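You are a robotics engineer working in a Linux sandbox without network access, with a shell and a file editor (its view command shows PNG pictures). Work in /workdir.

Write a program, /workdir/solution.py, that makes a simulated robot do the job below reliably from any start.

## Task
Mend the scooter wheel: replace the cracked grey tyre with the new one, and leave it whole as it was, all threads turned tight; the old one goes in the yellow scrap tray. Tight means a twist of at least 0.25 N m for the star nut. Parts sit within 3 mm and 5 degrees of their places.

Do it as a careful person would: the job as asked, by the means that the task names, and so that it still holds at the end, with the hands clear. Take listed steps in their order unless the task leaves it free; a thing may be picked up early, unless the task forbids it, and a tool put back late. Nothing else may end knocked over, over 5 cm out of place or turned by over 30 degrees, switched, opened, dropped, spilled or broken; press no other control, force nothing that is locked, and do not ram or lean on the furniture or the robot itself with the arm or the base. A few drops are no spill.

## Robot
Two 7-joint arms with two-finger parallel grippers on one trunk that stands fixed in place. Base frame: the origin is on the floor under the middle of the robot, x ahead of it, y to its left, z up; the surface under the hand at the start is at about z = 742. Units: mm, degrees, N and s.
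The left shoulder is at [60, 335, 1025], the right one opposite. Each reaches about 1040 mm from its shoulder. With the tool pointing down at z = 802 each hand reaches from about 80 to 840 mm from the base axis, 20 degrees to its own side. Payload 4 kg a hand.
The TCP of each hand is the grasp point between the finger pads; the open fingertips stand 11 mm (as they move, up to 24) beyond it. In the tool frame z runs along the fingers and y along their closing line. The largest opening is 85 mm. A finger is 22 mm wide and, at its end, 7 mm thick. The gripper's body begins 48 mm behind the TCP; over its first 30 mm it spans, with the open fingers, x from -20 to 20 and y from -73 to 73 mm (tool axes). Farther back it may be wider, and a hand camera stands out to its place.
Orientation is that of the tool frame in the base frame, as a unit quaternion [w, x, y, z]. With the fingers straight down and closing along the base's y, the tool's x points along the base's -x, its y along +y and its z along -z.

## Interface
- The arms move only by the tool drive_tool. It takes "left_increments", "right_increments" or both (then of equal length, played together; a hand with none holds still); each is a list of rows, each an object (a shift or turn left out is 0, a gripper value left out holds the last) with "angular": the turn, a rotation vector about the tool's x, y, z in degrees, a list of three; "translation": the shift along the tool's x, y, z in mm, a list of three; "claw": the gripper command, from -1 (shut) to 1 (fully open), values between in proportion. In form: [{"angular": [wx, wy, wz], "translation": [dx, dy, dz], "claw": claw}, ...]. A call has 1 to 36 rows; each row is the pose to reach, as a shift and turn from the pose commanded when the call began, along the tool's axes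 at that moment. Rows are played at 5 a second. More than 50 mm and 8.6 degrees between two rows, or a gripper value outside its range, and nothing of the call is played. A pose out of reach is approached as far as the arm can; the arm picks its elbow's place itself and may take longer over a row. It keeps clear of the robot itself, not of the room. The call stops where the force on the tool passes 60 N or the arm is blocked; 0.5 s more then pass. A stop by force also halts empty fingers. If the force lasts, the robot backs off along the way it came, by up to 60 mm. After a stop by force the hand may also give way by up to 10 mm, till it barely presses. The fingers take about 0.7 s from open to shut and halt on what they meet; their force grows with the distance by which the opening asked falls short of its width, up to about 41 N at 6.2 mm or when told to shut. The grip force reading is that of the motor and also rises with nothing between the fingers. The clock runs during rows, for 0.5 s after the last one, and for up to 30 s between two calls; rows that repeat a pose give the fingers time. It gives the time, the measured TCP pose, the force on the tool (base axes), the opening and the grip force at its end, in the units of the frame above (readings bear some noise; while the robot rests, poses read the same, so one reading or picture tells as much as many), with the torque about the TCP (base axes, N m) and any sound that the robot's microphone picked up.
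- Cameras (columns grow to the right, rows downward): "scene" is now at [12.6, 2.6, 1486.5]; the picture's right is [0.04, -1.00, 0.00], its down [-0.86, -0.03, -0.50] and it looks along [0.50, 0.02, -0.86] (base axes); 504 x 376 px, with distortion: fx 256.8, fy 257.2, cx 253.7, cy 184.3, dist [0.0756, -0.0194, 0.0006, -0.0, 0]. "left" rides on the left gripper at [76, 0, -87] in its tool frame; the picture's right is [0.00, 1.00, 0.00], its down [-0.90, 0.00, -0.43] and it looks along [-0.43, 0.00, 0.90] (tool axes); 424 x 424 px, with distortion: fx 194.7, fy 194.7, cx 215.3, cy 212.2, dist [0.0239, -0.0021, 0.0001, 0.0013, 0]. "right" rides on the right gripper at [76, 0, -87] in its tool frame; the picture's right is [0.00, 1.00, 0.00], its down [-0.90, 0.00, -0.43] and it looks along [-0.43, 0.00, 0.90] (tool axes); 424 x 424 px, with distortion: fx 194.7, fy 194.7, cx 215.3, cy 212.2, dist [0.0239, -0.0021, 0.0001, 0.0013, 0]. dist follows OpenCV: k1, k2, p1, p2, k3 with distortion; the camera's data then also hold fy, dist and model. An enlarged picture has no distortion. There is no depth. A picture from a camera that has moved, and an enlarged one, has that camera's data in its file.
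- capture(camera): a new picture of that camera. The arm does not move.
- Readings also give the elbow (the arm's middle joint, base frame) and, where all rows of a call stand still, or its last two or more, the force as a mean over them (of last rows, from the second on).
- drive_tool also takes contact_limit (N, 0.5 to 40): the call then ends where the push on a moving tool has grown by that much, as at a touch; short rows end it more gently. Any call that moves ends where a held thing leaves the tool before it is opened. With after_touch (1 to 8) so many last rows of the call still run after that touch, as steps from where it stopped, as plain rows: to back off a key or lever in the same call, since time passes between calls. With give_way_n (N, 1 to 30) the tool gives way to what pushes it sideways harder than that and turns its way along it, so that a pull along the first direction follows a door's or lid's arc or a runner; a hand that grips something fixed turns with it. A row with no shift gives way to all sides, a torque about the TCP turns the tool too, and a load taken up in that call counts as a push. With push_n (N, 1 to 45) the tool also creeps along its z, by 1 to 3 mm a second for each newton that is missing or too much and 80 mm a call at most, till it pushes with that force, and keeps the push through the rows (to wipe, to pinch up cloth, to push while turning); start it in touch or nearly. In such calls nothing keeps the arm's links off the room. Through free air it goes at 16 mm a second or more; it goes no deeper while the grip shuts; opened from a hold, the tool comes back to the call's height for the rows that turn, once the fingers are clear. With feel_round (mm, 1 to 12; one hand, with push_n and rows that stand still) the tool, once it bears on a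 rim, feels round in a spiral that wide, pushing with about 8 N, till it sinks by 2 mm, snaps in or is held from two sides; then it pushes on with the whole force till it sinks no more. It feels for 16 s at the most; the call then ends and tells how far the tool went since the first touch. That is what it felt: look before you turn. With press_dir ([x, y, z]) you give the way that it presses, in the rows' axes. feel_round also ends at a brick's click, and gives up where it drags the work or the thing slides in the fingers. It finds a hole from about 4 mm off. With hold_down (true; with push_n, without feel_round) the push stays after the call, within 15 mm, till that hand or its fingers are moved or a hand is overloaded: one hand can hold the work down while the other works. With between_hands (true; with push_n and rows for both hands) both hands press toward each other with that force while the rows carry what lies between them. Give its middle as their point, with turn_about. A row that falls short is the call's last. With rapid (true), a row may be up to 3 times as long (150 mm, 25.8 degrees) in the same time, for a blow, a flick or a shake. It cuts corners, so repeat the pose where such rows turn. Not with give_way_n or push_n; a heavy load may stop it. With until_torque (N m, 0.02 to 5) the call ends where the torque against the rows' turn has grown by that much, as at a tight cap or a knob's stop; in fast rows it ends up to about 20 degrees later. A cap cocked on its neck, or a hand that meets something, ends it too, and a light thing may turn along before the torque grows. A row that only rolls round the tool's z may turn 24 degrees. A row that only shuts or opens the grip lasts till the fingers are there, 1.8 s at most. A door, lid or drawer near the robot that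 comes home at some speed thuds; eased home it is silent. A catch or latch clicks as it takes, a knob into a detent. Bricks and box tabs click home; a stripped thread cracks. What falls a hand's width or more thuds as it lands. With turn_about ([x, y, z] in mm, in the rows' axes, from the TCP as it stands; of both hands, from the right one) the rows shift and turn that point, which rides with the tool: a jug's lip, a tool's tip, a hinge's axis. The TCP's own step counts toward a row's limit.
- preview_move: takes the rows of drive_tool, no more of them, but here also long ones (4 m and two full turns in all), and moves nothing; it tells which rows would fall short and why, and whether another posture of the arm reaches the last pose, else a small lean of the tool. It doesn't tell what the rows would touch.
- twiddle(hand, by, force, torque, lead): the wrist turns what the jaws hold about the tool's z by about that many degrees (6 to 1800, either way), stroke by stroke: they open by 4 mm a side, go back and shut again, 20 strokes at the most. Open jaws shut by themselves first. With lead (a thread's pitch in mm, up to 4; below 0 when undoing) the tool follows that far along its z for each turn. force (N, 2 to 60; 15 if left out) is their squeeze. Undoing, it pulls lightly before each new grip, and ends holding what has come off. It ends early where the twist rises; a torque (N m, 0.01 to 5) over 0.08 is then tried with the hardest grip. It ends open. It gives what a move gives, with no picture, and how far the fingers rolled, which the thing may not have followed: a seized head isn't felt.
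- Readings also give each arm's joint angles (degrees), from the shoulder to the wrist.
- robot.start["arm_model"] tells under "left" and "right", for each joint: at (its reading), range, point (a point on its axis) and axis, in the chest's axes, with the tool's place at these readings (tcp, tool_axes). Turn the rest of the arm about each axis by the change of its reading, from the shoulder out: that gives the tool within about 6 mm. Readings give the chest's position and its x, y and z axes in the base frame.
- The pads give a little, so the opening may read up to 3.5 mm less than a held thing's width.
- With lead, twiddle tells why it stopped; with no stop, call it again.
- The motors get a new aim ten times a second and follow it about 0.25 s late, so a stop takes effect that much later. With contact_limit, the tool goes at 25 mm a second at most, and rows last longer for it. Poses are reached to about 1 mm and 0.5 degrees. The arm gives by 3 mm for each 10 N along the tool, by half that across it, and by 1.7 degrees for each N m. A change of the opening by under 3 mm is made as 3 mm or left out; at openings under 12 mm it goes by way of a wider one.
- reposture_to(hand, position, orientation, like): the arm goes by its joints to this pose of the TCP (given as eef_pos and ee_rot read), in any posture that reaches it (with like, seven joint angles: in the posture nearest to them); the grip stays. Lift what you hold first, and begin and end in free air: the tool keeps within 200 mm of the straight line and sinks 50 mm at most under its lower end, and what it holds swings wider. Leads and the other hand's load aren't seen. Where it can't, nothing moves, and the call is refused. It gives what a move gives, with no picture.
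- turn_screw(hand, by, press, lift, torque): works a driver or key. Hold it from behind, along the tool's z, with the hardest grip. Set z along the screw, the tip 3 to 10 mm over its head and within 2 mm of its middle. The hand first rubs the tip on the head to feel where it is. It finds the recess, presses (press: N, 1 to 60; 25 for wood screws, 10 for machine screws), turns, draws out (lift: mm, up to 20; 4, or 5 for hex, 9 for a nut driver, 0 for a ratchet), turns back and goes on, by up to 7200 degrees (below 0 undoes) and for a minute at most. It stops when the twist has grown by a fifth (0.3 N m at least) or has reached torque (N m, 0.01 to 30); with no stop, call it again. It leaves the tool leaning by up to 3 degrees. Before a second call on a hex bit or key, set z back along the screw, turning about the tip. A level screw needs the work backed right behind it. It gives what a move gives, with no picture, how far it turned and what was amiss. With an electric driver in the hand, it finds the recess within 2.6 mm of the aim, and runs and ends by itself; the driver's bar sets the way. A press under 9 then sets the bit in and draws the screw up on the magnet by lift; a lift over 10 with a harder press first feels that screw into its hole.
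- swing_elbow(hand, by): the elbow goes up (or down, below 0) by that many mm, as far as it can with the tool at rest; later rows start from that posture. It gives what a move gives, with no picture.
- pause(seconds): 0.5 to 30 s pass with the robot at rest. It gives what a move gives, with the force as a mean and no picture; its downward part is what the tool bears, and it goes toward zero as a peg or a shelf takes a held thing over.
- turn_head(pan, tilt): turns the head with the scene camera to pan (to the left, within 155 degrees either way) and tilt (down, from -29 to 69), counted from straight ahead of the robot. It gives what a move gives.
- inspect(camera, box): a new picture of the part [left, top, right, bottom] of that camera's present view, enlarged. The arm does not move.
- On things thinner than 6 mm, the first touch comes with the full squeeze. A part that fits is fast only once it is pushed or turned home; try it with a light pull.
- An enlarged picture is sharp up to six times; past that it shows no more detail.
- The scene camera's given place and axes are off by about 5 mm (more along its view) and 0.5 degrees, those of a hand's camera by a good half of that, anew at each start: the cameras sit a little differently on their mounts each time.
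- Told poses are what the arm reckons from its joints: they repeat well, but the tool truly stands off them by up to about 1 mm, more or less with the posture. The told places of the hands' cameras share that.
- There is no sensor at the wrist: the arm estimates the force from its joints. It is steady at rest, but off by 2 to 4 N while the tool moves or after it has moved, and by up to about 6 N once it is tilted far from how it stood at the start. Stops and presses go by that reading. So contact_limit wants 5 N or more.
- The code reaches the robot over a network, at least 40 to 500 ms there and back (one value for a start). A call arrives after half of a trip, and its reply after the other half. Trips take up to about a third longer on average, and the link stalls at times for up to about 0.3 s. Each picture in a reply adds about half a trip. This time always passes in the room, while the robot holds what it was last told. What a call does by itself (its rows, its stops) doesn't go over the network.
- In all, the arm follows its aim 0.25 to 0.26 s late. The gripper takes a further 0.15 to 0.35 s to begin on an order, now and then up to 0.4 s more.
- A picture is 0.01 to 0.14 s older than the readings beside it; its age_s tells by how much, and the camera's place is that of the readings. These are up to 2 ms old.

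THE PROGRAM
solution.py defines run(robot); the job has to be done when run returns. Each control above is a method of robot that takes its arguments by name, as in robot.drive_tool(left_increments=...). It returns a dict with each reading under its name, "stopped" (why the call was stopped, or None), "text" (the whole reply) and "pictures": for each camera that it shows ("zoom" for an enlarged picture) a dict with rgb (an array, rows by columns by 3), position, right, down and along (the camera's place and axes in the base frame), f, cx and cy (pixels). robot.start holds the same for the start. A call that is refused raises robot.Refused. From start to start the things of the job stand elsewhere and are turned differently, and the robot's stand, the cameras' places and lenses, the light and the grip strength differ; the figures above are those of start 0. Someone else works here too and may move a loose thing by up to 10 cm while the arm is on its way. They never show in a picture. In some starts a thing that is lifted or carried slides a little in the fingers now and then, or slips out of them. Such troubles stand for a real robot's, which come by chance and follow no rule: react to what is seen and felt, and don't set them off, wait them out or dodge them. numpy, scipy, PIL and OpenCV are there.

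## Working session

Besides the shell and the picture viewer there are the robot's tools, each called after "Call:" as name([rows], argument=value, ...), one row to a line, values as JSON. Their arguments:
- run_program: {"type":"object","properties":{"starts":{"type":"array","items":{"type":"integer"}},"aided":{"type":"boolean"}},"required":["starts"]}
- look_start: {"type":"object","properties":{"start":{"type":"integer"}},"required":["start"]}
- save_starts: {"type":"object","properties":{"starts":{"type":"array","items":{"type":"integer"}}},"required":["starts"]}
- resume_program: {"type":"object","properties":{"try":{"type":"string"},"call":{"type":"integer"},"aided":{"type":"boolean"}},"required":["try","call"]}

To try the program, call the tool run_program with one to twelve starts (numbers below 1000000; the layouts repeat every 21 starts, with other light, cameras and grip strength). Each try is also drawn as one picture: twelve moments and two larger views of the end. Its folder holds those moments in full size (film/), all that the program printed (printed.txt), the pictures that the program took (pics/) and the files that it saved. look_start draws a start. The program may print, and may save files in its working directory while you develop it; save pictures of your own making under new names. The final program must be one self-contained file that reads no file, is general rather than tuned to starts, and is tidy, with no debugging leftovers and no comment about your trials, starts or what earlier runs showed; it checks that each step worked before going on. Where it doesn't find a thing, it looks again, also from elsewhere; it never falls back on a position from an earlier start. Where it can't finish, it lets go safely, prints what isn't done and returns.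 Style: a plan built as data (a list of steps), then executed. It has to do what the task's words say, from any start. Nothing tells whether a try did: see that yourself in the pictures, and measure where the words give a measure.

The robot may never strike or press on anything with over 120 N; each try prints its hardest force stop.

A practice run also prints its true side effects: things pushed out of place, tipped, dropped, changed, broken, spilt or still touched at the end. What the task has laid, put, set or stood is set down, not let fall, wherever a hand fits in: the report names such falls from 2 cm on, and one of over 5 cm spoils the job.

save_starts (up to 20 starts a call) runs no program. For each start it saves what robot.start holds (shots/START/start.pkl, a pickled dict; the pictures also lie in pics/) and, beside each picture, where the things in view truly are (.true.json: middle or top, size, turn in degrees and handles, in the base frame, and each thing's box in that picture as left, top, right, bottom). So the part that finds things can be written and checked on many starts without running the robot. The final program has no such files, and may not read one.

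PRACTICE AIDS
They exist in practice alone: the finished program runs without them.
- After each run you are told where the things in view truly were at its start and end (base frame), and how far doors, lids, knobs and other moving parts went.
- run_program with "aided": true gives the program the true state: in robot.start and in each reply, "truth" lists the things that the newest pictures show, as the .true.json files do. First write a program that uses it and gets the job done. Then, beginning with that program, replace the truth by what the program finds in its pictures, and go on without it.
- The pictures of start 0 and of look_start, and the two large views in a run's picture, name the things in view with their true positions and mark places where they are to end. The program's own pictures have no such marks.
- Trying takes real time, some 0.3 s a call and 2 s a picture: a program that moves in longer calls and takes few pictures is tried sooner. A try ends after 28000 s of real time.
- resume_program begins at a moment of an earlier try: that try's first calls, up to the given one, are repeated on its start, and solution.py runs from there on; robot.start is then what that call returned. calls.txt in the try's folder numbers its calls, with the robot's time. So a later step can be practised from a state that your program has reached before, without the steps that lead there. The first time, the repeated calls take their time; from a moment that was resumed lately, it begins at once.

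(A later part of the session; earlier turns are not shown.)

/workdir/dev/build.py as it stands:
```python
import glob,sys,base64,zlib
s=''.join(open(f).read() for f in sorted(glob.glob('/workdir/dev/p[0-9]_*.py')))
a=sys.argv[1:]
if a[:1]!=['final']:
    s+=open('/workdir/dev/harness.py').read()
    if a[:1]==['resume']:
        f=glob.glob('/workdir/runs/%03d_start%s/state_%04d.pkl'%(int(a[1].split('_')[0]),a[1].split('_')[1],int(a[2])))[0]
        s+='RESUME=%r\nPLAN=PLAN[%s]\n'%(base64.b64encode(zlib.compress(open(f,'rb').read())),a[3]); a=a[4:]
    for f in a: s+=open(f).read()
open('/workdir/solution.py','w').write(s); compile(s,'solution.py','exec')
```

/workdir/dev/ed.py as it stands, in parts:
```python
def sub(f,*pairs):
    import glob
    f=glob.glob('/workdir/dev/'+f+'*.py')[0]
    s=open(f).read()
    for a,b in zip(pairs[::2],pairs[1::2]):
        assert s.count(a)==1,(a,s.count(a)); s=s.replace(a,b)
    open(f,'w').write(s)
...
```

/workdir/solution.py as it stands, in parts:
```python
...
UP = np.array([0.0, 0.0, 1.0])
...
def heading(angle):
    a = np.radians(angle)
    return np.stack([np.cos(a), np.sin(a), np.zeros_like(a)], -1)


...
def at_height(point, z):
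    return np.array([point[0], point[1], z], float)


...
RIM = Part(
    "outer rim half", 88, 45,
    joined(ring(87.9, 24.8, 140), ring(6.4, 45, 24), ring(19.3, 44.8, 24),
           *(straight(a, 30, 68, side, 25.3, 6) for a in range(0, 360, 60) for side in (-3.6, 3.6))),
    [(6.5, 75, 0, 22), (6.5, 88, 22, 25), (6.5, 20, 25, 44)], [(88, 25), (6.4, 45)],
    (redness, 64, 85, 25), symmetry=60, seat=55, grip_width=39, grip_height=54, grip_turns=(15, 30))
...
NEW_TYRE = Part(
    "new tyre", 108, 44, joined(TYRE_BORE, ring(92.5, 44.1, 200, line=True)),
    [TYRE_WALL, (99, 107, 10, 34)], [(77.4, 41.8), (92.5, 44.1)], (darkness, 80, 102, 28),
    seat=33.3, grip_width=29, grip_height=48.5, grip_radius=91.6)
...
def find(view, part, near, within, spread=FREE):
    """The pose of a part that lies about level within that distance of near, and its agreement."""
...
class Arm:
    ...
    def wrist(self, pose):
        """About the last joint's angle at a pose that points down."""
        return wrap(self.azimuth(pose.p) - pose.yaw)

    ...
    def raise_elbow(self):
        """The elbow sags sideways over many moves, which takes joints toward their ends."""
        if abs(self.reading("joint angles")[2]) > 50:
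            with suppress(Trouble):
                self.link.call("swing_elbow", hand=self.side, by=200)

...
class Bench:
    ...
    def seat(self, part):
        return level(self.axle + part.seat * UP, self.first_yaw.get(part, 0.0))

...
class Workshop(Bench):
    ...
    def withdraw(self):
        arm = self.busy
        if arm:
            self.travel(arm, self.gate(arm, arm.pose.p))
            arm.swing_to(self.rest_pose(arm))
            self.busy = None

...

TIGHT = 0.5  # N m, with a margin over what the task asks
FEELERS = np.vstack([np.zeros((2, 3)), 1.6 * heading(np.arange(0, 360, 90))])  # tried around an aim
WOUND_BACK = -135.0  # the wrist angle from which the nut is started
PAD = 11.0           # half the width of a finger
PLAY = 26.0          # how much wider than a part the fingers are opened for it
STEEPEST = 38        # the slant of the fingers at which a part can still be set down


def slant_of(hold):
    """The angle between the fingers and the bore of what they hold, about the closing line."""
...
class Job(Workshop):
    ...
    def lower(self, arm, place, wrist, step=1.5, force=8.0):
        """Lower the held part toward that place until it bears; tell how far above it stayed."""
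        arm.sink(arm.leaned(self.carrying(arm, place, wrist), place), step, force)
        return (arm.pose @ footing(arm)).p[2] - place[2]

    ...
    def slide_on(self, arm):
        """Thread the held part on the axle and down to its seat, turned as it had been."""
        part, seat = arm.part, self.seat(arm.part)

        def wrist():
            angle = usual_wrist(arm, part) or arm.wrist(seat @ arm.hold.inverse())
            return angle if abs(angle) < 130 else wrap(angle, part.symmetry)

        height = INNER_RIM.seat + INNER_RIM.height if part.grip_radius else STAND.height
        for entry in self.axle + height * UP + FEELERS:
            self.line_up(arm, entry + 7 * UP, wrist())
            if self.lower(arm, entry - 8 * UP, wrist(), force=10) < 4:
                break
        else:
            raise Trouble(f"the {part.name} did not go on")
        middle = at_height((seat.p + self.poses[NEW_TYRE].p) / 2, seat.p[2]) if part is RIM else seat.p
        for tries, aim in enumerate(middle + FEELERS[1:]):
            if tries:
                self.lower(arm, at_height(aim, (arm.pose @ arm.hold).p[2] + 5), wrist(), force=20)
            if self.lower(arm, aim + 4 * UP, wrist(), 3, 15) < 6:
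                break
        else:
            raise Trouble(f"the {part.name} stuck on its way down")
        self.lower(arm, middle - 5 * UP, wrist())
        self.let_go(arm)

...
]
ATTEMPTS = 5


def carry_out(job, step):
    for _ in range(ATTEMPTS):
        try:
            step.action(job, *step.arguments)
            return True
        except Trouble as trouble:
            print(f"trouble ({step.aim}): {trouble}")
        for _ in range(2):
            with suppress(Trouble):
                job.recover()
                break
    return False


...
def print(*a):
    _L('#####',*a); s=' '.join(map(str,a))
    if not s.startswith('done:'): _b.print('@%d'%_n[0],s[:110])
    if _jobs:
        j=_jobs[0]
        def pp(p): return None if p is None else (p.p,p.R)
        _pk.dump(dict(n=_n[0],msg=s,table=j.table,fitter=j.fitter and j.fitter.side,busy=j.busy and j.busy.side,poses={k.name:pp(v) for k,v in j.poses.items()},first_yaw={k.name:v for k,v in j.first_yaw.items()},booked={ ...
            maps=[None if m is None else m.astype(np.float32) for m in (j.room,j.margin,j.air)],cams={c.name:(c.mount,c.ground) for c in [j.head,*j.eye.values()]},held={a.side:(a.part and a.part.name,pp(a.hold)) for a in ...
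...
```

```bash
cd /workdir/dev && cat p3_vision.py p5_table.py
```

```text
# ---------------------------------------------------------------- seeing

def finger_length(width):
    """How far the fingertips stand beyond the TCP."""
    return float(np.interp(width, [0, 28, 44, 55, 65, 85], [24.4, 24.2, 22.4, 20.3, 18.1, 11.5]))


def gripper_blocks(width):
    """Corners of convex blocks, in the tool frame, that enclose the fingers and their links."""
    gap, tip = width / 2 - 0.5, finger_length(width)
    for side in (-1, 1):
        pad = [(12.5, gap, tip + 1), (12.5, gap + 9, tip + 1), (12.5, gap, tip - 39),
               (12.5, gap + 13, tip - 39)]
        link = [(15, gap + 4, tip - 36), (15, gap + 27, tip - 40), (21, gap + 3, tip - 50),
                (21, 8, -75), (15, 73, -75)]
        for block in (pad, link):
            yield np.array([(s * x, side * y, z) for x, y, z in block for s in (-1, 1)])
    yield np.array([(x, y, z) for x in (-21, 21) for y in (-35, 35) for z in (-52, -85)])


class View:
    """A picture with its camera, whose told pose is corrected by the mount error."""

    def __init__(self, picture, mount, ground, tool=None, width=85.0):
        self.rgb = np.asarray(picture["rgb"], np.float32)
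        self.soft = cv2.GaussianBlur(16 * np.sqrt(self.rgb + 10), (0, 0), 1.0)
        self.grain = np.median(norm(np.gradient(self.soft, axis=1), axis=2))
        axes = np.column_stack([picture[key] for key in ("right", "down", "along")])
        self.told = Pose(picture["position"], Rotation.from_matrix(axes).as_matrix())
        self.focal = np.array([picture["f"], picture.get("fy", picture["f"])])
        self.centre = np.array([picture["cx"], picture["cy"]])
        self.lens = picture.get("dist", np.zeros(5))
        self.size = np.array(self.rgb.shape[1::-1])
        self.ground, self.tool, self.width = ground, tool, width
        self.set_mount(mount)

    def mounted(self, mount):
        return self.told @ Pose(mount[:3], turn(mount[3:]))

    def set_mount(self, mount):
        self.camera = self.mounted(mount)
        self.clear = np.ones(self.rgb.shape[:2], np.uint8)
        if self.tool is not None:
            for block in gripper_blocks(self.width):
                self.hide(self.tool(block))

    def hide(self, corners):
        hull = cv2.convexHull(np.clip(self.project(corners), -2e4, 2e4).astype(np.int32))
        cv2.fillConvexPoly(self.clear, hull, 0)

    def project(self, points, camera=None):
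        camera = camera or self.camera
        local = (points - camera.p) @ camera.R
        depth = np.maximum(local[..., 2], 1.0)
        x, y = local[..., 0] / depth, local[..., 1] / depth
        k1, k2, p1, p2, k3 = self.lens
        r2 = np.minimum(x * x + y * y, 3.0)
        gain = 1 + r2 * (k1 + r2 * (k2 + r2 * k3)) + np.clip(2 * (p1 * y + p2 * x), -0.02, 0.02)
        return np.stack([x * gain + p2 * r2, y * gain + p1 * r2], -1) * self.focal + self.centre

    def shows(self, pixels):
        inside = ((pixels > 2) & (pixels < self.size - 3)).all(-1)
        index = np.clip(pixels, 0, self.size - 1).astype(int)
        return inside & (self.clear[index[..., 1], index[..., 0]] > 0)

    def from_above(self, grid, z):
        """The picture's colours on a level plane, and where they are valid."""
        pixels = self.project(grid + z * UP)
        middle = len(grid) // 2
        shrink = norm(pixels[middle, middle] - pixels[middle + 1, middle + 1]) / 1.4
        smooth = cv2.GaussianBlur(self.rgb, (0, 0), float(np.clip(0.4 * shrink, 0.3, 4)))
        return sample(smooth, pixels), self.shows(pixels)


def sample(image, pixels):
    pixels = np.clip(pixels, -2e4, 2e4).astype(np.float32)
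    return cv2.remap(image, pixels[..., 0], pixels[..., 1], cv2.INTER_LINEAR,
                     borderMode=cv2.BORDER_REPLICATE)


def level_grid(centre, half, cell):
    steps = np.arange(-round(half / cell), round(half / cell) + 1) * cell
    x, y = np.meshgrid(centre[0] + steps, centre[1] + steps)
    return np.stack([x, y, np.zeros_like(x)], -1)


def visible_edges(part, eye):
    """The edges of a part that it does not hide itself, from an eye in its own frame."""
    edges = part.edges
    sight = eye - edges.points
    facing = np.stack([abs(sight[:, 2]), -(sight * edges.normals).sum(1) * np.sign(sight[:, 2])], 1)
    swell = edges.bulge ** 2 * facing / (norm(edges.bulge * facing, axis=1)[:, None] + 1e-9)
    points = edges.points + swell[:, :1] * edges.normals + swell[:, 1:] * UP
    sight = eye - points
    sight /= norm(sight, axis=1)[:, None]
    rays = points[:, None] + sight[:, None] * np.arange(1.5, 70, 1.0)[:, None]
    r, z = norm(rays[..., :2], axis=-1), rays[..., 2]
    seen = np.ones(len(points), bool)
    for inner, outer, low, high in part.body:
        seen &= ~((r > inner) & (r < outer) & (z > low) & (z < high)).any(1)
    return Edges(points[seen], edges.normals[seen], edges.bulge[seen], edges.line[seen])


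Matches = namedtuple("Matches", "points pixels across scale found line")


def match_edges(view, part, pose, reach):
    """Search the picture up to reach mm to either side of each edge of the model."""
    edges = visible_edges(part, pose.inverse()(view.camera.p))
    world = pose(edges.points)
    pixels = view.project(world)
    shown = view.shows(pixels)
    if shown.sum() < 12:
        return None
    points, normals, line = edges.points[shown], edges.normals[shown], edges.line[shown]
    pixels = pixels[shown]
    along = view.project(pose(points + 0.1 * np.cross(UP, normals))) - pixels
    along /= norm(along, axis=1)[:, None] + 1e-12
    across = along[:, ::-1] * [1, -1]
    scale = view.focal[0] / np.maximum((world[shown] - view.camera.p) @ view.camera.R[:, 2], 30)
    span = np.maximum(reach * scale, 2.0)
    limit = np.ceil(span.max() + 3 + 2 * scale.max() * line.any())
    offsets = np.arange(-limit, limit + 0.1, 0.5)
    spots = pixels[:, None] + across[:, None] * offsets[:, None]
    profile = sum(sample(view.soft, spots + s * along[:, None]) for s in (-2, 0, 2)) / 3
    strength = 2 * norm(ndimage.gaussian_filter1d(profile, 1.2, 1, order=1, mode="nearest"), axis=2)
    if line.any():
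        flank = int(max(4, 5 * np.median(scale[line])))
        light = ndimage.gaussian_filter1d(profile[line][..., :2].sum(2), flank / 3.5, 1, mode="nearest")
        padded = np.pad(light, ((0, 0), (flank, flank)), mode="edge")
        strength[line] = 0.3 * (light - np.maximum(padded[:, :-2 * flank], padded[:, 2 * flank:]))
    peak = (strength >= np.roll(strength, 1, 1)) & (strength > np.roll(strength, -1, 1))
    peak &= (strength > max(2.0, 2.2 * view.grain)) & (abs(offsets) <= span[:, None])
    merit = peak * np.sqrt(np.clip(strength, 0, 25)) * np.exp(-0.7 * (offsets / span[:, None]) ** 2)
    rows, best = np.arange(len(points)), np.clip(merit.argmax(1), 1, len(offsets) - 2)
    before, top, after = (strength[rows, best + k] for k in (-1, 0, 1))
    fine = np.clip((after - before) / (4 * top - 2 * before - 2 * after + 1e-9), -0.5, 0.5)
    pixels = pixels + across * (offsets[best] + 0.5 * fine)[:, None]
    return Matches(points, pixels, across, scale, merit.max(1) > 0, line)


def misfit(view, matches, pose, camera=None):
    """How far each edge that was found lies from the model, in pixels."""
    return ((view.project(pose(matches.points), camera) - matches.pixels) * matches.across).sum(1)


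def agreement(view, part, pose, within=0.6):
    """The share of the part's edges in view that the picture bears out."""
    matches = match_edges(view, part, pose, 1.5 * within)
    if matches is None:
        return 0.0
    good = matches.found & (abs(misfit(view, matches, pose)) < np.maximum(within * matches.scale, 1))
    return good.sum() / max(len(good), 0.25 * len(part.edges.points))


# How far a fit may stray from its first guess: x, y, z and the turns about them.
RESTING = np.array([30, 30, 0.5, 0.1, 0.1, 20])
LEVEL = np.array([30, 30, 15, 0.1, 0.1, 20])
FREE = np.array([30, 30, 15, 12, 12, 20])
MOUNT_SPREAD = np.array([3, 3, 5, 0.3, 0.3, 0.3])


def fit(views, part, guess, spread, reaches=(5, 4, 3, 2, 1.2, 0.8), mount=None):
    """Fit the part's pose to its edges; given a camera's mount error, refine that as well."""
    spread = np.array(spread, float)
    spread[5] = spread[5] if part.symmetry else 0.1
    x = np.zeros(6)
    if mount is not None:
        x, spread = np.r_[x, mount], np.r_[spread, MOUNT_SPREAD]
    for reach in reaches:
        pairs = [(view, match_edges(view, part, guess.nudged(x), reach)) for view in views]
        pairs = [(view, matches) for view, matches in pairs if matches is not None]
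        if not pairs:
            break

        def errors(trial):
            pose = guess.nudged(trial)
            return np.concatenate([
                (misfit(view, m, pose, None if mount is None else view.mounted(trial[6:]))
                 / np.maximum(0.3 * reach * m.scale, 0.5))[m.found] for view, m in pairs])

        for _ in range(3):
            error = errors(x)
            slope = np.column_stack([(errors(x + d) - error) / 0.01 for d in 0.01 * np.eye(len(x))])
            weighted = slope.T * 0.3 / (1 + error ** 2)
            x = x - np.linalg.solve(weighted @ slope + np.diag(spread ** -2),
                                    weighted @ error + x / spread ** 2)
        if mount is not None:
            for view in views:
                view.set_mount(x[6:])
    return guess.nudged(x) if mount is None else (guess.nudged(x), x[6:])


def edge_slant(rgb, sigma=0.8):
    """Cosine and sine of twice the direction across the edge at each pixel; zero off edges."""
    dy, dx = np.gradient(cv2.GaussianBlur(16 * np.sqrt(rgb + 10), (0, 0), sigma), axis=(0, 1))
    xx, yy, xy = (dx * dx).sum(2), (dy * dy).sum(2), (dx * dy).sum(2)
    return np.dstack([xx - yy, 2 * xy]) / (xx + yy + 13 / sigma)[..., None]


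def likely_places(view, part, near, within, count=3):
    """Places where the part's colour and circles show, if it lies level at near's height."""
    cell = max(part.radius / 45, 1.0, within / 220)
    grid = level_grid(near, within + 1.3 * part.radius, cell)
    stencil = level_grid(np.zeros(2), 1.5 * part.radius, cell)
    r, angle = norm(stencil, axis=2), np.arctan2(stencil[..., 1], stencil[..., 0])

    def mean_over(values, weights, pattern=1.0):
        kernel = (weights * pattern / weights.sum()).astype(np.float32)
        return cv2.filter2D(values.astype(np.float32), -1, kernel, borderType=cv2.BORDER_CONSTANT)

    test, inner, outer, z = part.colour
    rgb, valid = view.from_above(grid, near[2] + z)
    if valid.sum() < 50:
        return []
    coloured = test(rgb, view.ground) * valid

    def share(zone):
        return mean_over(coloured, zone) / np.maximum(mean_over(valid, zone), 0.35)

    colour = share((r >= inner) & (r <= outer)) - 0.6 * share((r > 1.25 * outer + 5) & (r < 1.25 * outer + 20))
    roundness = np.zeros(grid.shape[:2])
    for radius, z in part.circles:
        rgb, valid = view.from_above(grid, near[2] + z)
        slant = edge_slant(rgb) * valid[..., None]
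        band = np.exp(-0.5 * ((r - radius) / cell) ** 2)
        roundness += (mean_over(slant[..., 0], band, np.cos(2 * angle))
                      + mean_over(slant[..., 1], band, np.sin(2 * angle))) / len(part.circles)
    score = (np.maximum(colour, 0) + 0.1) * (np.maximum(roundness, 0) + 0.2) * (apart(grid, near) <= within)
    places = []
    for _ in range(count):
        best = np.unravel_index(score.argmax(), score.shape)
        if colour[best] > 0.15:
            places.append(at_height(grid[best], near[2]))
        score[apart(grid, grid[best]) < 0.5 * part.radius] = 0
    return places


def best_fit(views, part, guesses, spread=FREE):
    """Of the poses fitted from these guesses the one that agrees best, and its agreement."""
    poses = [fit(views, part, guess, spread) for guess in guesses]
    if part is NUT:
        poses += [fit(views, part, pose @ NUT_OVERTURNED, spread, (1.2, 0.8)) for pose in poses]
    shares = [np.mean([agreement(view, part, pose) for view in views]) for pose in poses]
    return (poses[np.argmax(shares)], max(shares)) if poses else (None, 0.0)


def find(view, part, near, within, spread=FREE):
    """The pose of a part that lies about level within that distance of near, and its agreement."""
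    reaches = (14, 9, 5, 2.5) if part.radius > 100 else (7, 4, 2)
    guesses = []
    for place in likely_places(view, part, near, within) + [near]:
        trials = [fit([view], part, level(place, yaw), np.minimum(spread, LEVEL), reaches)
                  for yaw in np.arange(0, part.symmetry or 1, 10)]
        pose = max(trials, key=lambda trial: agreement(view, part, trial, 1.0))
        trials = [fit([view], part, pose.shifted(shift), np.minimum(spread, LEVEL), reaches[1:])
                  for shift in reaches[0] * heading(np.arange(0, 360, 60))]
        guesses.append(max(trials + [pose], key=lambda trial: agreement(view, part, trial, 1.0)))
        if agreement(view, part, guesses[-1], 1.0) > 0.85:
            break
    return best_fit([view], part, guesses, spread)


def tint(view, part, centres, turns, sigma=0.7):
    """How strongly the part's colour shows, and not around it, for poses about its coloured ring."""
    test, inner, outer, _ = part.colour
    coloured = cv2.GaussianBlur(test(view.rgb, view.ground).astype(np.float32), (0, 0), sigma)
    facing = turns.transpose(0, 2, 1) if outer > 2 * part.height else view.camera.R.T
    patch, halo = (view.project(centres[:, None] + ring(r, 0, 12).points @ facing)
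                   for r in ((inner + outer) / 2, 1.2 * outer + 12))
    return ((sample(coloured, patch) - 0.7 * sample(coloured, halo)) * view.shows(patch)).mean(1)


def resemblance(view, part, centres, turns, blur):
    """How well many poses, each about the middle of the coloured ring, match a blurred picture."""
    sigma = max(blur * view.focal[0] / norm(centres.mean(0) - view.camera.p), 0.7)
    stride = len(part.edges.points) // 60
    points, normals = part.edges.points[::stride] - part.colour[3] * UP, part.edges.normals[::stride]
    spots, onward = (view.project(centres[:, None] + p @ turns.transpose(0, 2, 1))
                     for p in (points, points + np.cross(UP, normals)))
    x, y = np.moveaxis(onward - spots, -1, 0)
    slant = edge_slant(view.rgb, max(0.6 * sigma, 0.8)) * view.clear[..., None]
    slant = sample(cv2.GaussianBlur(slant, (0, 0), 0.5 * sigma), spots)
    edges = (slant[..., 0] * (y * y - x * x) - slant[..., 1] * 2 * x * y) / (x * x + y * y + 1e-6)
    edges = (edges * view.shows(spots)).mean(1)
    if part is not NUT:  # seen edge on, a flat part would match any straight line
        sight = centres - view.camera.p
        edges *= np.minimum(abs((sight * turns[:, :, 2]).sum(1)) / norm(sight, axis=1) / 0.5, 1)
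    return tint(view, part, centres, turns, sigma) + 2 * edges


def rummage(views, part, near, within, barred, flocks=1, hints=()):
    """Find a part that may lie any way up by narrowing down flocks of guesses of like lean.

    Gives its pose and its agreement, which is marked down if the colour is missing.
    """
    random, count = np.random.default_rng(0), 4800
    _, _, outer, z = part.colour
    centres = near + random.uniform(-1, 1, (count, 3)) * [within, within, min(within, 60)]
    turns = Rotation.from_quat(random.normal(size=(count, 4))).as_matrix()
    if part is not NUT:
        turns[turns[:, 2, 2] < 0] *= [1, -1, -1]
    bores = turns[:, :, 2]
    turns = turns[np.lexsort((np.arctan2(bores[:, 1], bores[:, 0]), np.round(2 * bores[:, 2])))]
    size = count // flocks
    for blur in np.geomspace(min(10, within / 3), 1, 12):
        score = np.mean([resemblance(view, part, centres, turns, 0.7 * blur) for view in views], axis=0)
        score -= barred(centres)
        ranks = np.argsort(-score.reshape(flocks, size)) + size * np.arange(flocks)[:, None]
        leaders = sorted(ranks[:, 0], key=lambda k: -score[k])[:8]
        guesses = [Pose(centres[k], turns[k]) @ Pose(-z * UP) for k in leaders]
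        parents = ranks[:, (size / 8 * random.random(size) ** 2).astype(int)].ravel()
        centres = centres[parents] + random.normal(0, 0.7 * blur, (count, 3))
        turns = turn(random.normal(0, min(35 / outer, 1.6) * blur, (count, 3))) @ turns[parents]
    pose, _ = best_fit(views, part, [*guesses, *hints])
    colour = np.median([tint(view, part, pose([z * UP]), pose.R[None]) for view in views])
    return pose, np.median([agreement(view, part, pose) for view in views]) * np.clip(colour / 0.25, 0, 1)


def find_tray(view, near):
    """The tray's pose from its yellow outline, or None."""
    grid = level_grid(near, 750, 2)
    rgb, valid = view.from_above(grid, near[2] + 0.65 * TRAY.height)
    yellow = yellowness(rgb) * valid
    halfway = (yellowness(view.ground) + np.percentile(yellow, 98.5)) / 2
    labels, _ = ndimage.label(ndimage.binary_opening(yellow > halfway))
    for label in 1 + np.argsort(-np.bincount(labels.ravel())[1:])[:3]:
        middle, sides, yaw = cv2.minAreaRect(grid[labels == label][:, :2].astype(np.float32))
        if TRAY_SIDE - 12 < min(sides) and max(sides) < TRAY_SIDE + 2 * TRAY.height:
            return level(at_height(middle, near[2]), yaw)
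    return None


def bare_table(view, grid, z):
    """Which cells of the grid show the bare table top."""
    rgb, valid = view.from_above(grid, z)
    ratio = np.log((cv2.GaussianBlur(rgb, (0, 0), 1.2) + 5) / (view.ground + 5))
    light = ratio.mean(-1)
    tint = norm(ratio - light[..., None], axis=-1)
    bare = ndimage.binary_opening(valid & (tint < 0.1) & (light > -0.5) & (light < 0.35), iterations=2)
    labels, count = ndimage.label(bare)
    return labels == 1 + np.argmax(np.bincount(labels.ravel())[1:]) if count else bare



# ---------------------------------------------------------------- the table

USUAL_TABLE = 742.0  # only to aim the first look; the table's height is then measured
MAP_CELL = 5.0
CLEARANCE = 13.0     # kept under whatever moves over the table
HAND_BALLS = [([76, 0, -100], 30), ([0, 0, -110], 48), ([0, 0, -170], 52), ([0, 0, -230], 55),
              ([0, 0, -290], 60)]  # centre and radius, around the camera and the wrist


class Bench:
    """What is known of the table and the things on it."""

    def __init__(self):
        self.table = USUAL_TABLE
        self.poses = {}        # where each thing was seen last
        self.first_yaw = {}    # how the parts were turned on the wheel
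        self.booked = {}       # spots on the table that are kept free for parts
        self.surveyed = None   # the view from which the charts were made
        self.grid = None       # the cells of the charts, which tell how far it is from each:
        self.room = None       # to anything but bare table,
        self.margin = None     # to the table's edge or to an unknown thing,
        self.air = None        # and to an unknown thing

    @property
    def axle(self):
        return self.poses[STAND].p

    def seat(self, part):
        return level(self.axle + part.seat * UP, self.first_yaw.get(part, 0.0))

    def on_axle(self, part):
        pose = self.poses[part]
        return apart(pose.p, self.axle) < (20 if part.grip_radius else 4) and pose.tilt < 8

    def rests(self, part, height, within=3.0):
        """Whether the part lies level at that height above the table."""
        pose = self.poses[part]
        return abs(pose.p[2] - self.table - height) < within and pose.tilt < 3.5

    def seated(self, part):
        return apart(self.poses[part].p, self.axle) < 5 and self.rests(part, part.seat, 2.0)

    def note(self, part, pose):
        """Of the turns that look alike, keep the one nearest to the last."""
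        if part in self.poses:
            yaw, step = (pose.inverse() @ self.poses[part]).yaw, part.symmetry or 1
            pose = pose @ level(np.zeros(3), round(yaw / step) * step)
        self.poses[part] = pose

    def settled(self, part):
        """The part's pose, put level and at the known height where it rests on table or seat."""
        pose, height = self.poses[part], part.seat if self.on_axle(part) else 0
        return level(at_height(pose.p, self.table + height), pose.yaw) if self.rests(part, height, 1.5) else pose

    def solids(self, *without):
        return [(pose, *solid) for part, pose in self.poses.items() if part not in without
                for solid in part.body]

    def skyline(self, points, radius, without=None):
        """The height of the highest thing within that radius of each point."""
        tops = []
        for pose, _, outer, low, high in self.solids(without):
            top = max(pose(z * UP)[2] for z in (low, high)) + outer * np.sin(np.radians(pose.tilt))
            close = apart(points, pose((low + high) / 2 * UP)) < outer + 5 + radius
            tops.append(np.where(close, top + 2, self.table))
        return np.max(tops, axis=0)

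    def clearance(self, points, without):
        """How far the points are from the table and the other things on it; below 0 inside."""
        gaps = [points[..., 2] - self.table]
        if TRAY in self.poses:
            side = abs(self.poses[TRAY].inverse()(points)[..., :2]).max(-1)
            gaps.append(np.maximum(abs(side + 1 - TRAY_SIDE / 2) - 4, gaps[0] - TRAY.height))
        for pose, inner, outer, low, high in self.solids(without, TRAY):
            local = pose.inverse()(points)
            r, z = norm(local[..., :2], axis=-1), local[..., 2]
            gaps.append(np.max([inner - r, r - outer, low - z, z - high], axis=0))
        return np.min(gaps, axis=0)

    def chart(self, view):
        """Make the charts from a view of the whole table."""
        self.surveyed, self.grid = view, level_grid(self.axle, 700, MAP_CELL)
        bare = bare_table(view, self.grid, self.table)
        for part, pose in self.poses.items():
            corners = 4 if part is TRAY else 24
            outline = pose((1.1 * part.radius + 15) * heading(45 + np.arange(corners) * 360 / corners))
            view.hide(np.vstack([outline + min(part.height, 45) * UP, outline + (self.table - pose.p[2]) * UP]))
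        known = sample(view.clear, view.project(self.grid + self.table * UP)) == 0
        top = ndimage.binary_fill_holes(bare | known)
        hull = top.astype(np.uint8)
        cv2.fillConvexPoly(hull, cv2.convexHull(cv2.findNonZero(hull)), 1)
        unknown = ndimage.binary_opening(hull > top, iterations=4)
        self.room, self.margin, self.air = (
            ndimage.distance_transform_edt(free) * MAP_CELL for free in (bare, top, ~unknown))

    def look_up(self, chart, points):
        if chart is None:
            return np.full(points.shape[:-1], np.inf)
        index = np.round((points[..., :2] - self.grid[0, 0, :2]) / MAP_CELL).astype(int)
        index = np.clip(index, 0, len(chart) - 1)
        return chart[index[..., 1], index[..., 0]]

    def free_spots(self, part, arms, size=40):
        """Book one after another the spots of bare table that these arms reach, the best first."""
        gap = np.minimum(self.room + 15, apart(self.grid, self.axle) - STAND.radius)
        for other, pose in self.poses.items():
            if other not in (part, TRAY):
                place = self.booked.get(other, pose.p)
                gap = np.minimum(gap, apart(self.grid, place) - max(other.radius, 40))
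        gap -= max(part.radius, size)
        cost = apart(self.grid, self.axle) + 4 * np.maximum(45 - gap, 0) + 2 * np.maximum(150 - self.margin, 0)
        cost[(gap + size < 55) | (self.margin < 110)] = np.inf
        for arm in arms:
            stretch = arm.stretch(self.grid) - part.grip_radius
            cost += 2 * np.maximum(abs(stretch - 490) - 110, 0)
            cost[(stretch < 290) | (stretch > 680)] = np.inf
        while np.isfinite(cost.min()):
            self.booked[part] = at_height(self.grid[np.unravel_index(cost.argmin(), cost.shape)], self.table)
            yield self.booked[part]
            cost[apart(self.grid, self.booked[part]) < 50] = np.inf
        raise Trouble(f"no room on the table for the {part.name}")

    def route(self, arm, start, end, radius):
        """A line from start to end that keeps off unknown things and, if it can, off known ones."""
        t = np.linspace(0, 1, 100)[:, None]
        aside = heading(bearing(end - start) + 90) * 4 * t * (1 - t)

        def cost(line):
            air = self.look_up(self.margin if arm.part else self.air, line)
            hindrance = 1 + np.maximum(300 - arm.stretch(line), 0) + np.maximum(min(130, air[0], air[-1]) - air, 0)
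            if arm.part:
                hindrance += 2 * (self.skyline(line, radius, arm.part) > self.table)
            return hindrance.mean() * apart(line[1:], line[:-1]).sum()

        return min((start + t * (end - start) + bend * aside for bend in range(-200, 201, 20)), key=cost)

    def way(self, arm, goal):
        """Tool poses that lead to the goal clear of everything; what the hand holds is carried low."""
        centre = arm.hold.p if arm.part else 25 * UP
        outline = arm.hold(arm.part.outline()) if arm.part else centre[None]
        radius = max(arm.part.radius if arm.part else 0, 45) + 10
        line = self.route(arm, arm.pose(centre), goal(centre), radius)
        shares = np.linspace(0, 1, len(line))
        angle, axes = arm.turning(goal)
        turns = axes(shares[:, None])
        floor = self.skyline(line, radius, arm.part) - (turns[:, 2] @ (outline - centre).T).min(1)
        for ball, size in HAND_BALLS:
            offset = turns @ (ball - centre)
            floor = np.maximum(floor, self.skyline(line + offset, size + 10, arm.part) + size - offset[:, 2])
        floor += CLEARANCE
        kept = [0, -1] if arm.part else slice(None)
        floor[kept] = np.maximum(floor[kept], line[kept, 2])
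        run = np.r_[0, apart(line[1:], line[:-1]).cumsum()]
        heights = (floor - 1.5 * abs(run - run[:, None])).max(1)
        track = np.vstack([np.r_[line[0], 0], np.c_[line[:, :2], heights, shares], np.r_[line[-1], 1]])
        steps = np.diff(track, axis=0)
        rows = np.maximum(norm(steps[:, :3], axis=1) / (20 if arm.part else 38), steps[:, 3] * angle / 6.5)
        rows = np.r_[0, (rows + 1e-6).cumsum()]
        poses = []
        for row in np.linspace(0, rows[-1], int(rows[-1]) + 2)[1:]:
            *point, share = (np.interp(row, rows, column) for column in track.T)
            poses.append(arm.leaned(Pose(point - axes(share) @ centre, axes(share)), np.array(point)))
        return poses

    def hand_fits(self, tool, part, width):
        """Whether the hand can be at that pose without touching anything but the part."""
        corners = np.vstack([np.linspace(a, b, 4) for block in gripper_blocks(width)
                             for a, b in combinations(block, 2)])
        balls, sizes = (np.array(column, float) for column in zip(*HAND_BALLS))
        return (tool.R[2, 2] < -0.55 and self.clearance(tool(corners), part).min() > -1.5
                and (self.clearance(tool(balls), part) > sizes).all()
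                and (self.look_up(self.air, tool(balls)) > sizes - 10).all())
```

```bash
cd /workdir/dev && cat p6_shop.py harness.py lg.sh ed.py
```

```text
# ---------------------------------------------------------------- moving about and looking

class Workshop(Bench):
    """The robot at the table: one hand is out over it at a time, while the other rests."""

    def __init__(self, robot):
        super().__init__()
        self.link = Link(robot)
        self.arms = [Arm(self.link, side) for side in ("left", "right")]
        self.eye = {arm: Camera(self.link, arm.side, arm) for arm in self.arms}
        self.head = Camera(self.link, "scene")
        self.busy = None  # the arm that is out

    def nearest_arm(self, point):
        return min(self.arms, key=lambda arm: arm.stretch(point) + 1000 * (arm.stretch(point) < 280))

    def rest_pose(self, arm):
        shoulder = arm.model.shoulder
        p = at_height(shoulder + [200, np.sign(shoulder[1]) * 240, 0], self.table + 330)
        return fingers_down(p, arm.azimuth(p))

    def gate(self, arm, toward):
        """The pose by which the hand comes out over the table and leaves it."""
        azimuth = np.clip(arm.azimuth(toward), -40, 40)
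        return fingers_down(at_height(arm.model.shoulder + 400 * heading(azimuth), self.table + 260), azimuth)

    def withdraw(self):
        arm = self.busy
        if arm:
            self.travel(arm, self.gate(arm, arm.pose.p))
            arm.swing_to(self.rest_pose(arm))
            self.busy = None

    def travel(self, arm, goal):
        if self.busy is not arm:
            self.withdraw()
            arm.swing_to(self.gate(arm, goal.p))
            self.busy = arm
        for _ in range(4):
            arm.raise_elbow()
            way = self.way(arm, goal)
            stopped = arm.follow(way + way[-1:] * 3)
            if stopped:
                raise Trouble(stopped)
            if arm.short_of(way[-1]) < 5:
                return
        raise Trouble(f"the {arm.side} hand fell short of {goal.p.round()}")

    def hover(self, arm, point, wrist):
        """Bring the hand to the point, or as near as it can go, with the wrist at that angle."""
        point = at_height(point, max(point[2], self.skyline(point, 100) + 40))
        for back in range(0, 400, 10):
            p = point - back * heading(arm.azimuth(point))
            pose = fingers_down(p, arm.azimuth(p) - wrist)
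            if arm.reaches(pose, spare=20) and self.look_up(self.air, p) > 115:
                return self.travel(arm, pose)
        raise Trouble(f"{point.round()} is out of the {arm.side} hand's reach")

    def viewpoint(self, part):
        return self.poses[part].p + (part.height + 0.5 * part.radius) * UP

    def glance(self, camera, part, margin=15.0, sure=None):
        """Look closely at where the part should be; if it is there, note its pose and give the view."""
        expected = self.poses[part]
        view = camera.close_up(part, expected, margin)
        pose, share = best_fit([view], part, [expected])
        if share < 0.8:
            pose, share = max((pose, share), find(view, part, expected.p, 2 * margin), key=itemgetter(1))
        if share < (sure or part.sure):
            return None
        self.note(part, pose)
        return view

    def scan(self, camera, part, near, within):
        """Search the camera's whole view for the part lying level at near's height."""
        view = camera.whole()
        camera.learn_ground(view, at_height(near, self.table))
        if part is TRAY:
            pose = find_tray(view, near)
            if pose:
                self.poses[TRAY] = pose
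            return bool(pose)
        for place in likely_places(view, part, near, within):
            close = camera.close_up(part, level(place), 25)
            pose, share = find(close, part, place, 40, RESTING if camera is self.head else FREE)
            if share >= part.sure:
                self.note(part, pose)
                return True
        return False

    def face(self, point, aside=0.0, ahead=0.0):
        self.withdraw()
        sight = point - self.head.frame.camera.p
        tilt = np.degrees(np.arctan2(-sight[2], norm(sight[:2]) + ahead))
        self.link.call("turn_head", pan=bearing(sight) + aside, tilt=float(min(tilt, 68)))

    def scan_from_head(self, part):
        near = at_height(0.85 * self.axle, self.table)
        for aside, ahead in ((0, 0), (-25, -100), (25, -100), (0, 200)):
            self.face(near, aside, ahead)
            if self.scan(self.head, part, near, 650):
                return
        raise Trouble(f"the {part.name} is not to be found")

    def hunt(self, arm, part, near):
        """Look from three sides for a part that may have tumbled to anywhere around near."""
        camera, middle, found = self.eye[arm], part.colour[3] * UP, []

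        def circle(point, look):
            views = []
            for wrist in (-130, 0, 130) if arm.wrist(arm.pose) < 0 else (130, 0, -130):
                self.hover(arm, point + 50 * heading(arm.azimuth(point) - wrist), wrist)
                views.append(look())
            return views

        def solid(centres):
            inside = (self.clearance(centres, part) < 9) & (apart(centres, self.axle) > 15 * (part is not NUT))
            return inside | (self.look_up(self.margin, centres) == 0)

        def tried(centres):
            return np.any([solid(centres)] + [apart(centres, pose(middle)) < 35 for pose, _ in found], axis=0)

        def refined(views, guess):
            return rummage(views, part, guess(middle), 15, solid, flocks=24, hints=[guess])

        wide = circle(at_height(near, self.table + 190), camera.whole)
        for _ in range(4):
            guess, _ = rummage(wide, part, at_height(near, self.table + 70), 220, tried)
            found.append(refined(wide, guess))
        for guess, share in sorted(found, key=itemgetter(1), reverse=True)[:3]:
            if share > 0.25:
                close = circle(guess(middle) + (70 + part.radius) * UP, partial(camera.close_up, part, guess, 25))
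                pose, share = refined(close, guess)
                if share >= part.sure:
                    self.poses[part] = pose
                    return True
        return False

    def hiding_places(self, part, near):
        """Where the table has taken on the part's colour since the survey, then places around near."""
        if self.surveyed is None:
            return
        test, _, outer, z = part.colour
        self.face(at_height(0.85 * self.axle, self.table))
        now, then = (test(view.from_above(self.grid, self.table + z)[0], view.ground)
                     for view in (self.head.whole(), self.surveyed))
        fresh = ndimage.gaussian_filter(now - then, outer / MAP_CELL / 2)
        fresh *= (self.margin > 0) & (self.clearance(self.grid + (self.table + 10) * UP, part) > 5)
        for _ in range(3):
            if fresh.max() > 0.15:
                place = self.grid[np.unravel_index(fresh.argmax(), fresh.shape)]
                fresh[apart(self.grid, place) < 100] = 0
                yield place
        places = near + 170 * heading(np.arange(45, 360, 90))
        yield from places[self.look_up(self.margin, places) > 50]

    def locate(self, arm, part, wrist=0.0):
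        """Find the part with the hand's camera, looking wider and from elsewhere if need be."""
        camera, near = self.eye[arm], self.poses[part].p
        self.hover(arm, self.viewpoint(part), wrist)
        if arm.width < 80:
            arm.fingers(85)
        if camera.ground is None:
            camera.learn_ground(camera.whole(), at_height(near, self.table))
        if (self.glance(camera, part) or self.scan(camera, part, at_height(near, self.table), 200)
                or apart(near, self.axle) < 80 and self.scan(camera, part, self.seat(part).p, 60)
                or self.hunt(arm, part, near)):
            return
        for place in self.hiding_places(part, near):
            if self.hunt(self.ready(self.nearest_arm(place)), part, place):
                return
        raise Trouble(f"the {part.name} is not to be found")

    def views_around(self, arm, part):
        """Pictures of the part from four sides, and where each of them puts it."""
        views, places = [], []
        for wrist, rise in ((-115, 0), (0, 50), (115, 0), (0, 0)):
            self.hover(arm, self.viewpoint(part) + rise * UP, wrist)
            view = self.glance(self.eye[arm], part, 20)
            if view is None:
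                raise Trouble(f"the {part.name} got out of sight while it was measured")
            views.append(view)
            places.append(self.poses[part].p)
        return views, places

    def calibrate(self, arm, part, views, places, z):
        """Find the error of the hand camera's mount from views of a part at a known height."""
        system = np.vstack([np.hstack([np.eye(3)[:, :2], -view.told.R]) for view in views])
        x = np.linalg.lstsq(system, np.concatenate([p - z * UP for p in places]), rcond=None)[0]
        mount = self.eye[arm].mount + np.r_[x[2:], 0, 0, 0]
        for view in views:
            view.set_mount(mount)
        guess = level([x[0], x[1], z], self.poses[part].yaw)
        pose, mount = fit(views, part, guess, RESTING, (2.5, 1.5, 1, 0.8), mount)
        if norm(mount[:3]) > 25 or min(agreement(view, part, pose) for view in views) < part.sure:
            raise Trouble(f"the views of the {part.name} disagree")
        self.eye[arm].mount, self.poses[part] = mount, pose

    def ready(self, arm):
        """The arm, its camera calibrated before its first use on the nearest part that lies level."""
        if not self.eye[arm].mount.any():
            heights = {part: part.seat * self.seated(part) for part in (DISC, RIM, NEW_TYRE)
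                       if self.seated(part) or self.rests(part, 0)}
            if not heights:
                raise Trouble(f"nothing lies level to calibrate the {arm.side} camera on")
            part = min(heights, key=lambda part: arm.stretch(self.poses[part].p) + part.radius)
            self.locate(arm, part, -115)
            self.calibrate(arm, part, *self.views_around(arm, part), self.table + heights[part])
        return arm

# ======== development harness (not part of the final program)
import pickle as _pk, builtins as _b, sys as _sys
_log=open('log.txt','w'); _rec=[]; _n=[0]; _truth={}; _jobs=[]; _touched={}
def _L(*a): _b.print(*a,file=_log,flush=True)
def print(*a):
    _L('#####',*a); s=' '.join(map(str,a))
    if not s.startswith('done:'): _b.print('@%d'%_n[0],s[:110])
    if _jobs:
        j=_jobs[0]
        def pp(p): return None if p is None else (p.p,p.R)
        _pk.dump(dict(n=_n[0],msg=s,table=j.table,fitter=j.fitter and j.fitter.side,busy=j.busy and j.busy.side,poses={k.name:pp(v) for k,v in j.poses.items()},first_yaw={k.name:v for k,v in j.first_yaw.items()},booked={k.name:v for k,v in j.booked.items()},
            maps=[None if m is None else m.astype(np.float32) for m in (j.room,j.margin,j.air)],cams={c.name:(c.mount,c.ground) for c in [j.head,*j.eye.values()]},held={a.side:(a.part and a.part.name,pp(a.hold)) for a in j.arms}),open('state_%04d.pkl'%_n[0],'wb'))
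np.set_printoptions(suppress=True,precision=2,linewidth=200)
def _who(k=2):
    f=_sys._getframe(k); out=[]
    while f and f.f_code.co_name not in ('run','_run'):
        if not f.f_code.co_name.startswith('_') and f.f_code.co_name not in('play','drive','view','follow','carry_out','best_fit','<listcomp>','<genexpr>','<lambda>'): out.append(f.f_code.co_name)
        f=f.f_back
    return '/'.join(out[:3][::-1])
_call0=Link.call
def _call(self,control,**a):
    try: o=_call0(self,control,**a)
    except Trouble as e:
        _L('REFUSED',e); raise
    _n[0]+=1
    for j in _jobs:
        for arm in j.arms:
            if arm.part: _touched[arm.part.name]=_n[0]
    if control=='twiddle': _touched['star nut']=_n[0]
    for t in o.get('truth') or []:
        if 'centre' in t:
            old=_truth.get(t['name'])
            if old and _touched.get(t['name'],-1)<old[1] and norm(np.array(old[0]['centre'])-t['centre'])>14: _b.print('MOVED',t['name'],old[1],_n[0],np.array(t['centre'])-old[0]['centre'])
            _truth[t['name']]=(t,_n[0])
    h=a.get('hand') or ('left' if 'left_increments' in a else 'right' if 'right_increments' in a else None)
    if h and h+'_eef_pos' in o:
        w,x,y,z=o[h+'_ee_rot']; P=Pose(o[h+'_eef_pos'],Rotation.from_quat([x,y,z,w]).as_matrix()); J=o[h+'_joint angles']
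        ex=[l.split('; the commanded')[0] for l in o['text'].split('\n') if not l.startswith(('t:','left_','right_','chest','head','left joints','right joints'))]
        _L(_n[0],'t%.0f'%o['t'],_who(),h[0],o[h+'_eef_pos'],'yaw %.1f tilt %.1f'%(P.yaw,180-P.tilt),'F',o[h+'_force'],'Tz',o[h+'_torque'][2],'w',o[h+'_width'],'g',o[h+'_grip_force'],'J347 %.0f %.0f %.0f'%(J[2],J[3],J[6]),*ex)
    return o
Link.call=_call
_view0=Camera.view
def _view(self,picture):
    v=_view0(self,picture); v.n=_n[0]
    _rec.append(dict(n=_n[0],who=_who(),pic=dict(picture),cam=self.name,mount=self.mount.copy(),ground=self.ground,tool=v.tool and (v.tool.p,v.tool.R),width=v.width,truth={k:t for k,(t,n) in _truth.items() if n==_n[0]},fits=[]))
    return v
Camera.view=_view
_ag0=agreement
def agreement(view,part,pose,within=0.6):
    s=_ag0(view,part,pose,within)
    if within==0.6 and hasattr(view,'n'):
        t,n=_truth.get(part.name,(None,0)); e=''
        if t and n==view.n: e='ERR %s true %s yaw %s tilt %s'%((pose(part.height/2*UP)-t['centre']).round(1),t['centre'],t['yaw'],t['tilt'])
        _L('   ',view.n,_who(),part.name,pose.p,'yaw %.1f tilt %.1f share %.2f'%(pose.yaw,pose.tilt,s),e)
        for r in _rec:
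            if r['n']==view.n: r['fits'].append((part.name,pose.p,pose.R,s))
    return s
_init0=Job.__init__
def _init(self,robot):
    if RESUME:
        st=dict(robot.start); pics={}
        for c in ('scene','left','right'):
            o=robot.capture(camera=c); st.update(o); pics.update(o['pictures'])
        st['pictures']=pics; robot.start=st
    _init0(self,robot); _jobs.append(self)
    if RESUME:
        import base64,zlib
        s=_pk.loads(zlib.decompress(base64.b64decode(RESUME))); parts={p.name:p for p in globals().values() if isinstance(p,Part)}; arms={a.side:a for a in self.arms}
        _n[0]=s['n']+3; self.table=s['table']; self.fitter=arms.get(s['fitter']); self.busy=arms.get(s['busy'])
        self.poses={parts[k]:Pose(*v) for k,v in s['poses'].items()}; self.first_yaw={parts[k]:v for k,v in s['first_yaw'].items()}
        self.booked={parts[k]:v for k,v in s.get('booked',{}).items()}; self.room,self.margin,self.air=s['maps']; self.grid=level_grid(self.axle,700,MAP_CELL); self.surveyed=self.head.frame; self.surveyed.ground=s["cams"]["scene"][1]
        for c in [self.head,*self.eye.values()]: c.mount,c.ground=s['cams'][c.name]
        for k,(p,h) in s['held'].items(): arms[k].part=parts.get(p); arms[k].hold=h and Pose(*h)
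Job.__init__=_init
_run=run
def run(robot):
    import time; t0=time.process_time()
    try: _run(robot)
    finally:
        _pk.dump(_rec,open('views.pkl','wb'))
        if _jobs: _L('mounts',[c.mount for c in _jobs[0].eye.values()],'cpu',time.process_time()-t0)
RESUME=None
#!/bin/bash
# usage: lg.sh run_start [from] [to]
r=${1%_*}; s=${1#*_}
f=$(ls -d /workdir/runs/$(printf %03d $r)_start$s)/log.txt
awk -v a=${2:-0} -v b=${3:-99999} '{n=$1+0; if($1 ~ /^[0-9]+$/) cur=n; if(cur>=a && cur<=b) print}' $f | grep -v "share 0\.[0-${S:-2}]" | sed -e 's/ true \[.*\] yaw/ y/' -e 's/the force on the tool changed by as much as was asked/TOUCH/' -e 's/ (left hand)//' -e 's/ (right hand)//' -e 's/, / /g' | cut -c1-${W:-220}

def sub(f,*pairs):
    import glob
    f=glob.glob('/workdir/dev/'+f+'*.py')[0]
    s=open(f).read()
    for a,b in zip(pairs[::2],pairs[1::2]):
        assert s.count(a)==1,(a,s.count(a)); s=s.replace(a,b)
    open(f,'w').write(s)
def between(f,a,b,new):
    import glob
    f=glob.glob('/workdir/dev/'+f+'*.py')[0]
    s=open(f).read(); assert s.count(a)==1,(a,s.count(a))
    i=s.index(a); j=s.index(b,i+1) if b else len(s)
    open(f,'w').write(s[:i]+new+s[j:])
```

```bash
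cd /workdir/dev && python - <<'E'
from ed import *
sub('p7',
'''FEELERS = np.vstack([np.zeros((2, 3)), 1.6 * heading(np.arange(0, 360, 90))])  # tried around an aim
''','''''',
'''TIGHT = 0.5  # N m, with a margin over what the task asks
''','''TIGHT = 0.5          # N m, with a margin over what the task asks
''',
'''STEEPEST = 38        # the slant of the fingers at which a part can still be set down
''','''STEEPEST = 38        # the slant of the fingers at which a part can still be set down
# The shifts by which an aim is tried, until the part goes on.
FEELERS = np.vstack([np.zeros((2, 3)), 1.6 * heading([0, 180, 90, 270]), 2.4 * heading([45, 225, 135, 315])])
''',
'''        middle = at_height((seat.p + self.poses[NEW_TYRE].p) / 2, seat.p[2]) if part is RIM else seat.p
        for tries, aim in enumerate(middle + FEELERS[1:]):
''','''        for tries, aim in enumerate(seat.p + FEELERS[1:]):
''',
'''self.lower(arm, middle - 5 * UP, wrist())''','''self.lower(arm, seat.p - 5 * UP, wrist())''',
'''ATTEMPTS = 5
''','''ATTEMPTS = 6
MISHAPS = (Trouble, ValueError, cv2.error)  # a poor picture can make a fit break down
''',
'''        except Trouble as trouble:
            print(f"trouble ({step.aim}): {trouble}")
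        for _ in range(2):
            with suppress(Trouble):''','''        except MISHAPS as trouble:
            print(f"trouble ({step.aim}): {trouble}")
        for _ in range(2):
            with suppress(*MISHAPS):''',
'''            with suppress(Trouble):
                job.withdraw()''','''            with suppress(*MISHAPS):
                job.withdraw()''')
sub('p6','''            pose, share = max((pose, share), find(view, part, expected.p, 2 * margin), key=itemgetter(1))
''','''            rival, rival_share = find(view, part, expected.p, 2 * margin)
            if rival_share > share + 0.04:
                pose, share = rival, rival_share
''')
E
python build.py final && awk 'length>112{print FILENAME": "FNR": "length}' p*.py; python -m pyflakes ../solution.py 2>&1 | head; python build.py; ls /workdir/runs | tail -20; grep -n "#####" /workdir/runs/029_start115/log.txt | cut -c1-200
```

```text
p5_table.py: 55: 113
p5_table.py: 132: 115
p6_shop.py: 136: 114
python3.13: No module named pyflakes
027_start108
027_start109
027_start110
028_start105
029_start109
029_start111
029_start112
029_start113
029_start114
029_start115
029_start116
029_start117
029_start118
029_start119
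029_start120
029_start126
030_start105
030_start110
030_start111
030_start117
4:##### done: find the wheel
42:##### done: measure the wheel
46:##### done: survey the table
78:##### done: take off the star nut
99:##### done: take off the brake disc
111:##### trouble (take off the outer rim half): stopped in row 8 (left hand): the held thing left the tool; the commanded pose is now the measured one
148:##### done: take off the outer rim half
188:##### done: put the cracked tyre in the scrap tray
204:##### trouble (fit the new tyre): stopped in row 4 (left hand): the held thing left the tool; the commanded pose is now the measured one
234:##### done: fit the new tyre
260:##### done: refit the outer rim half
283:##### done: refit the brake disc
332:##### done: refit the star nut and turn it tight
336:##### done: clear the hands and look the work over
```

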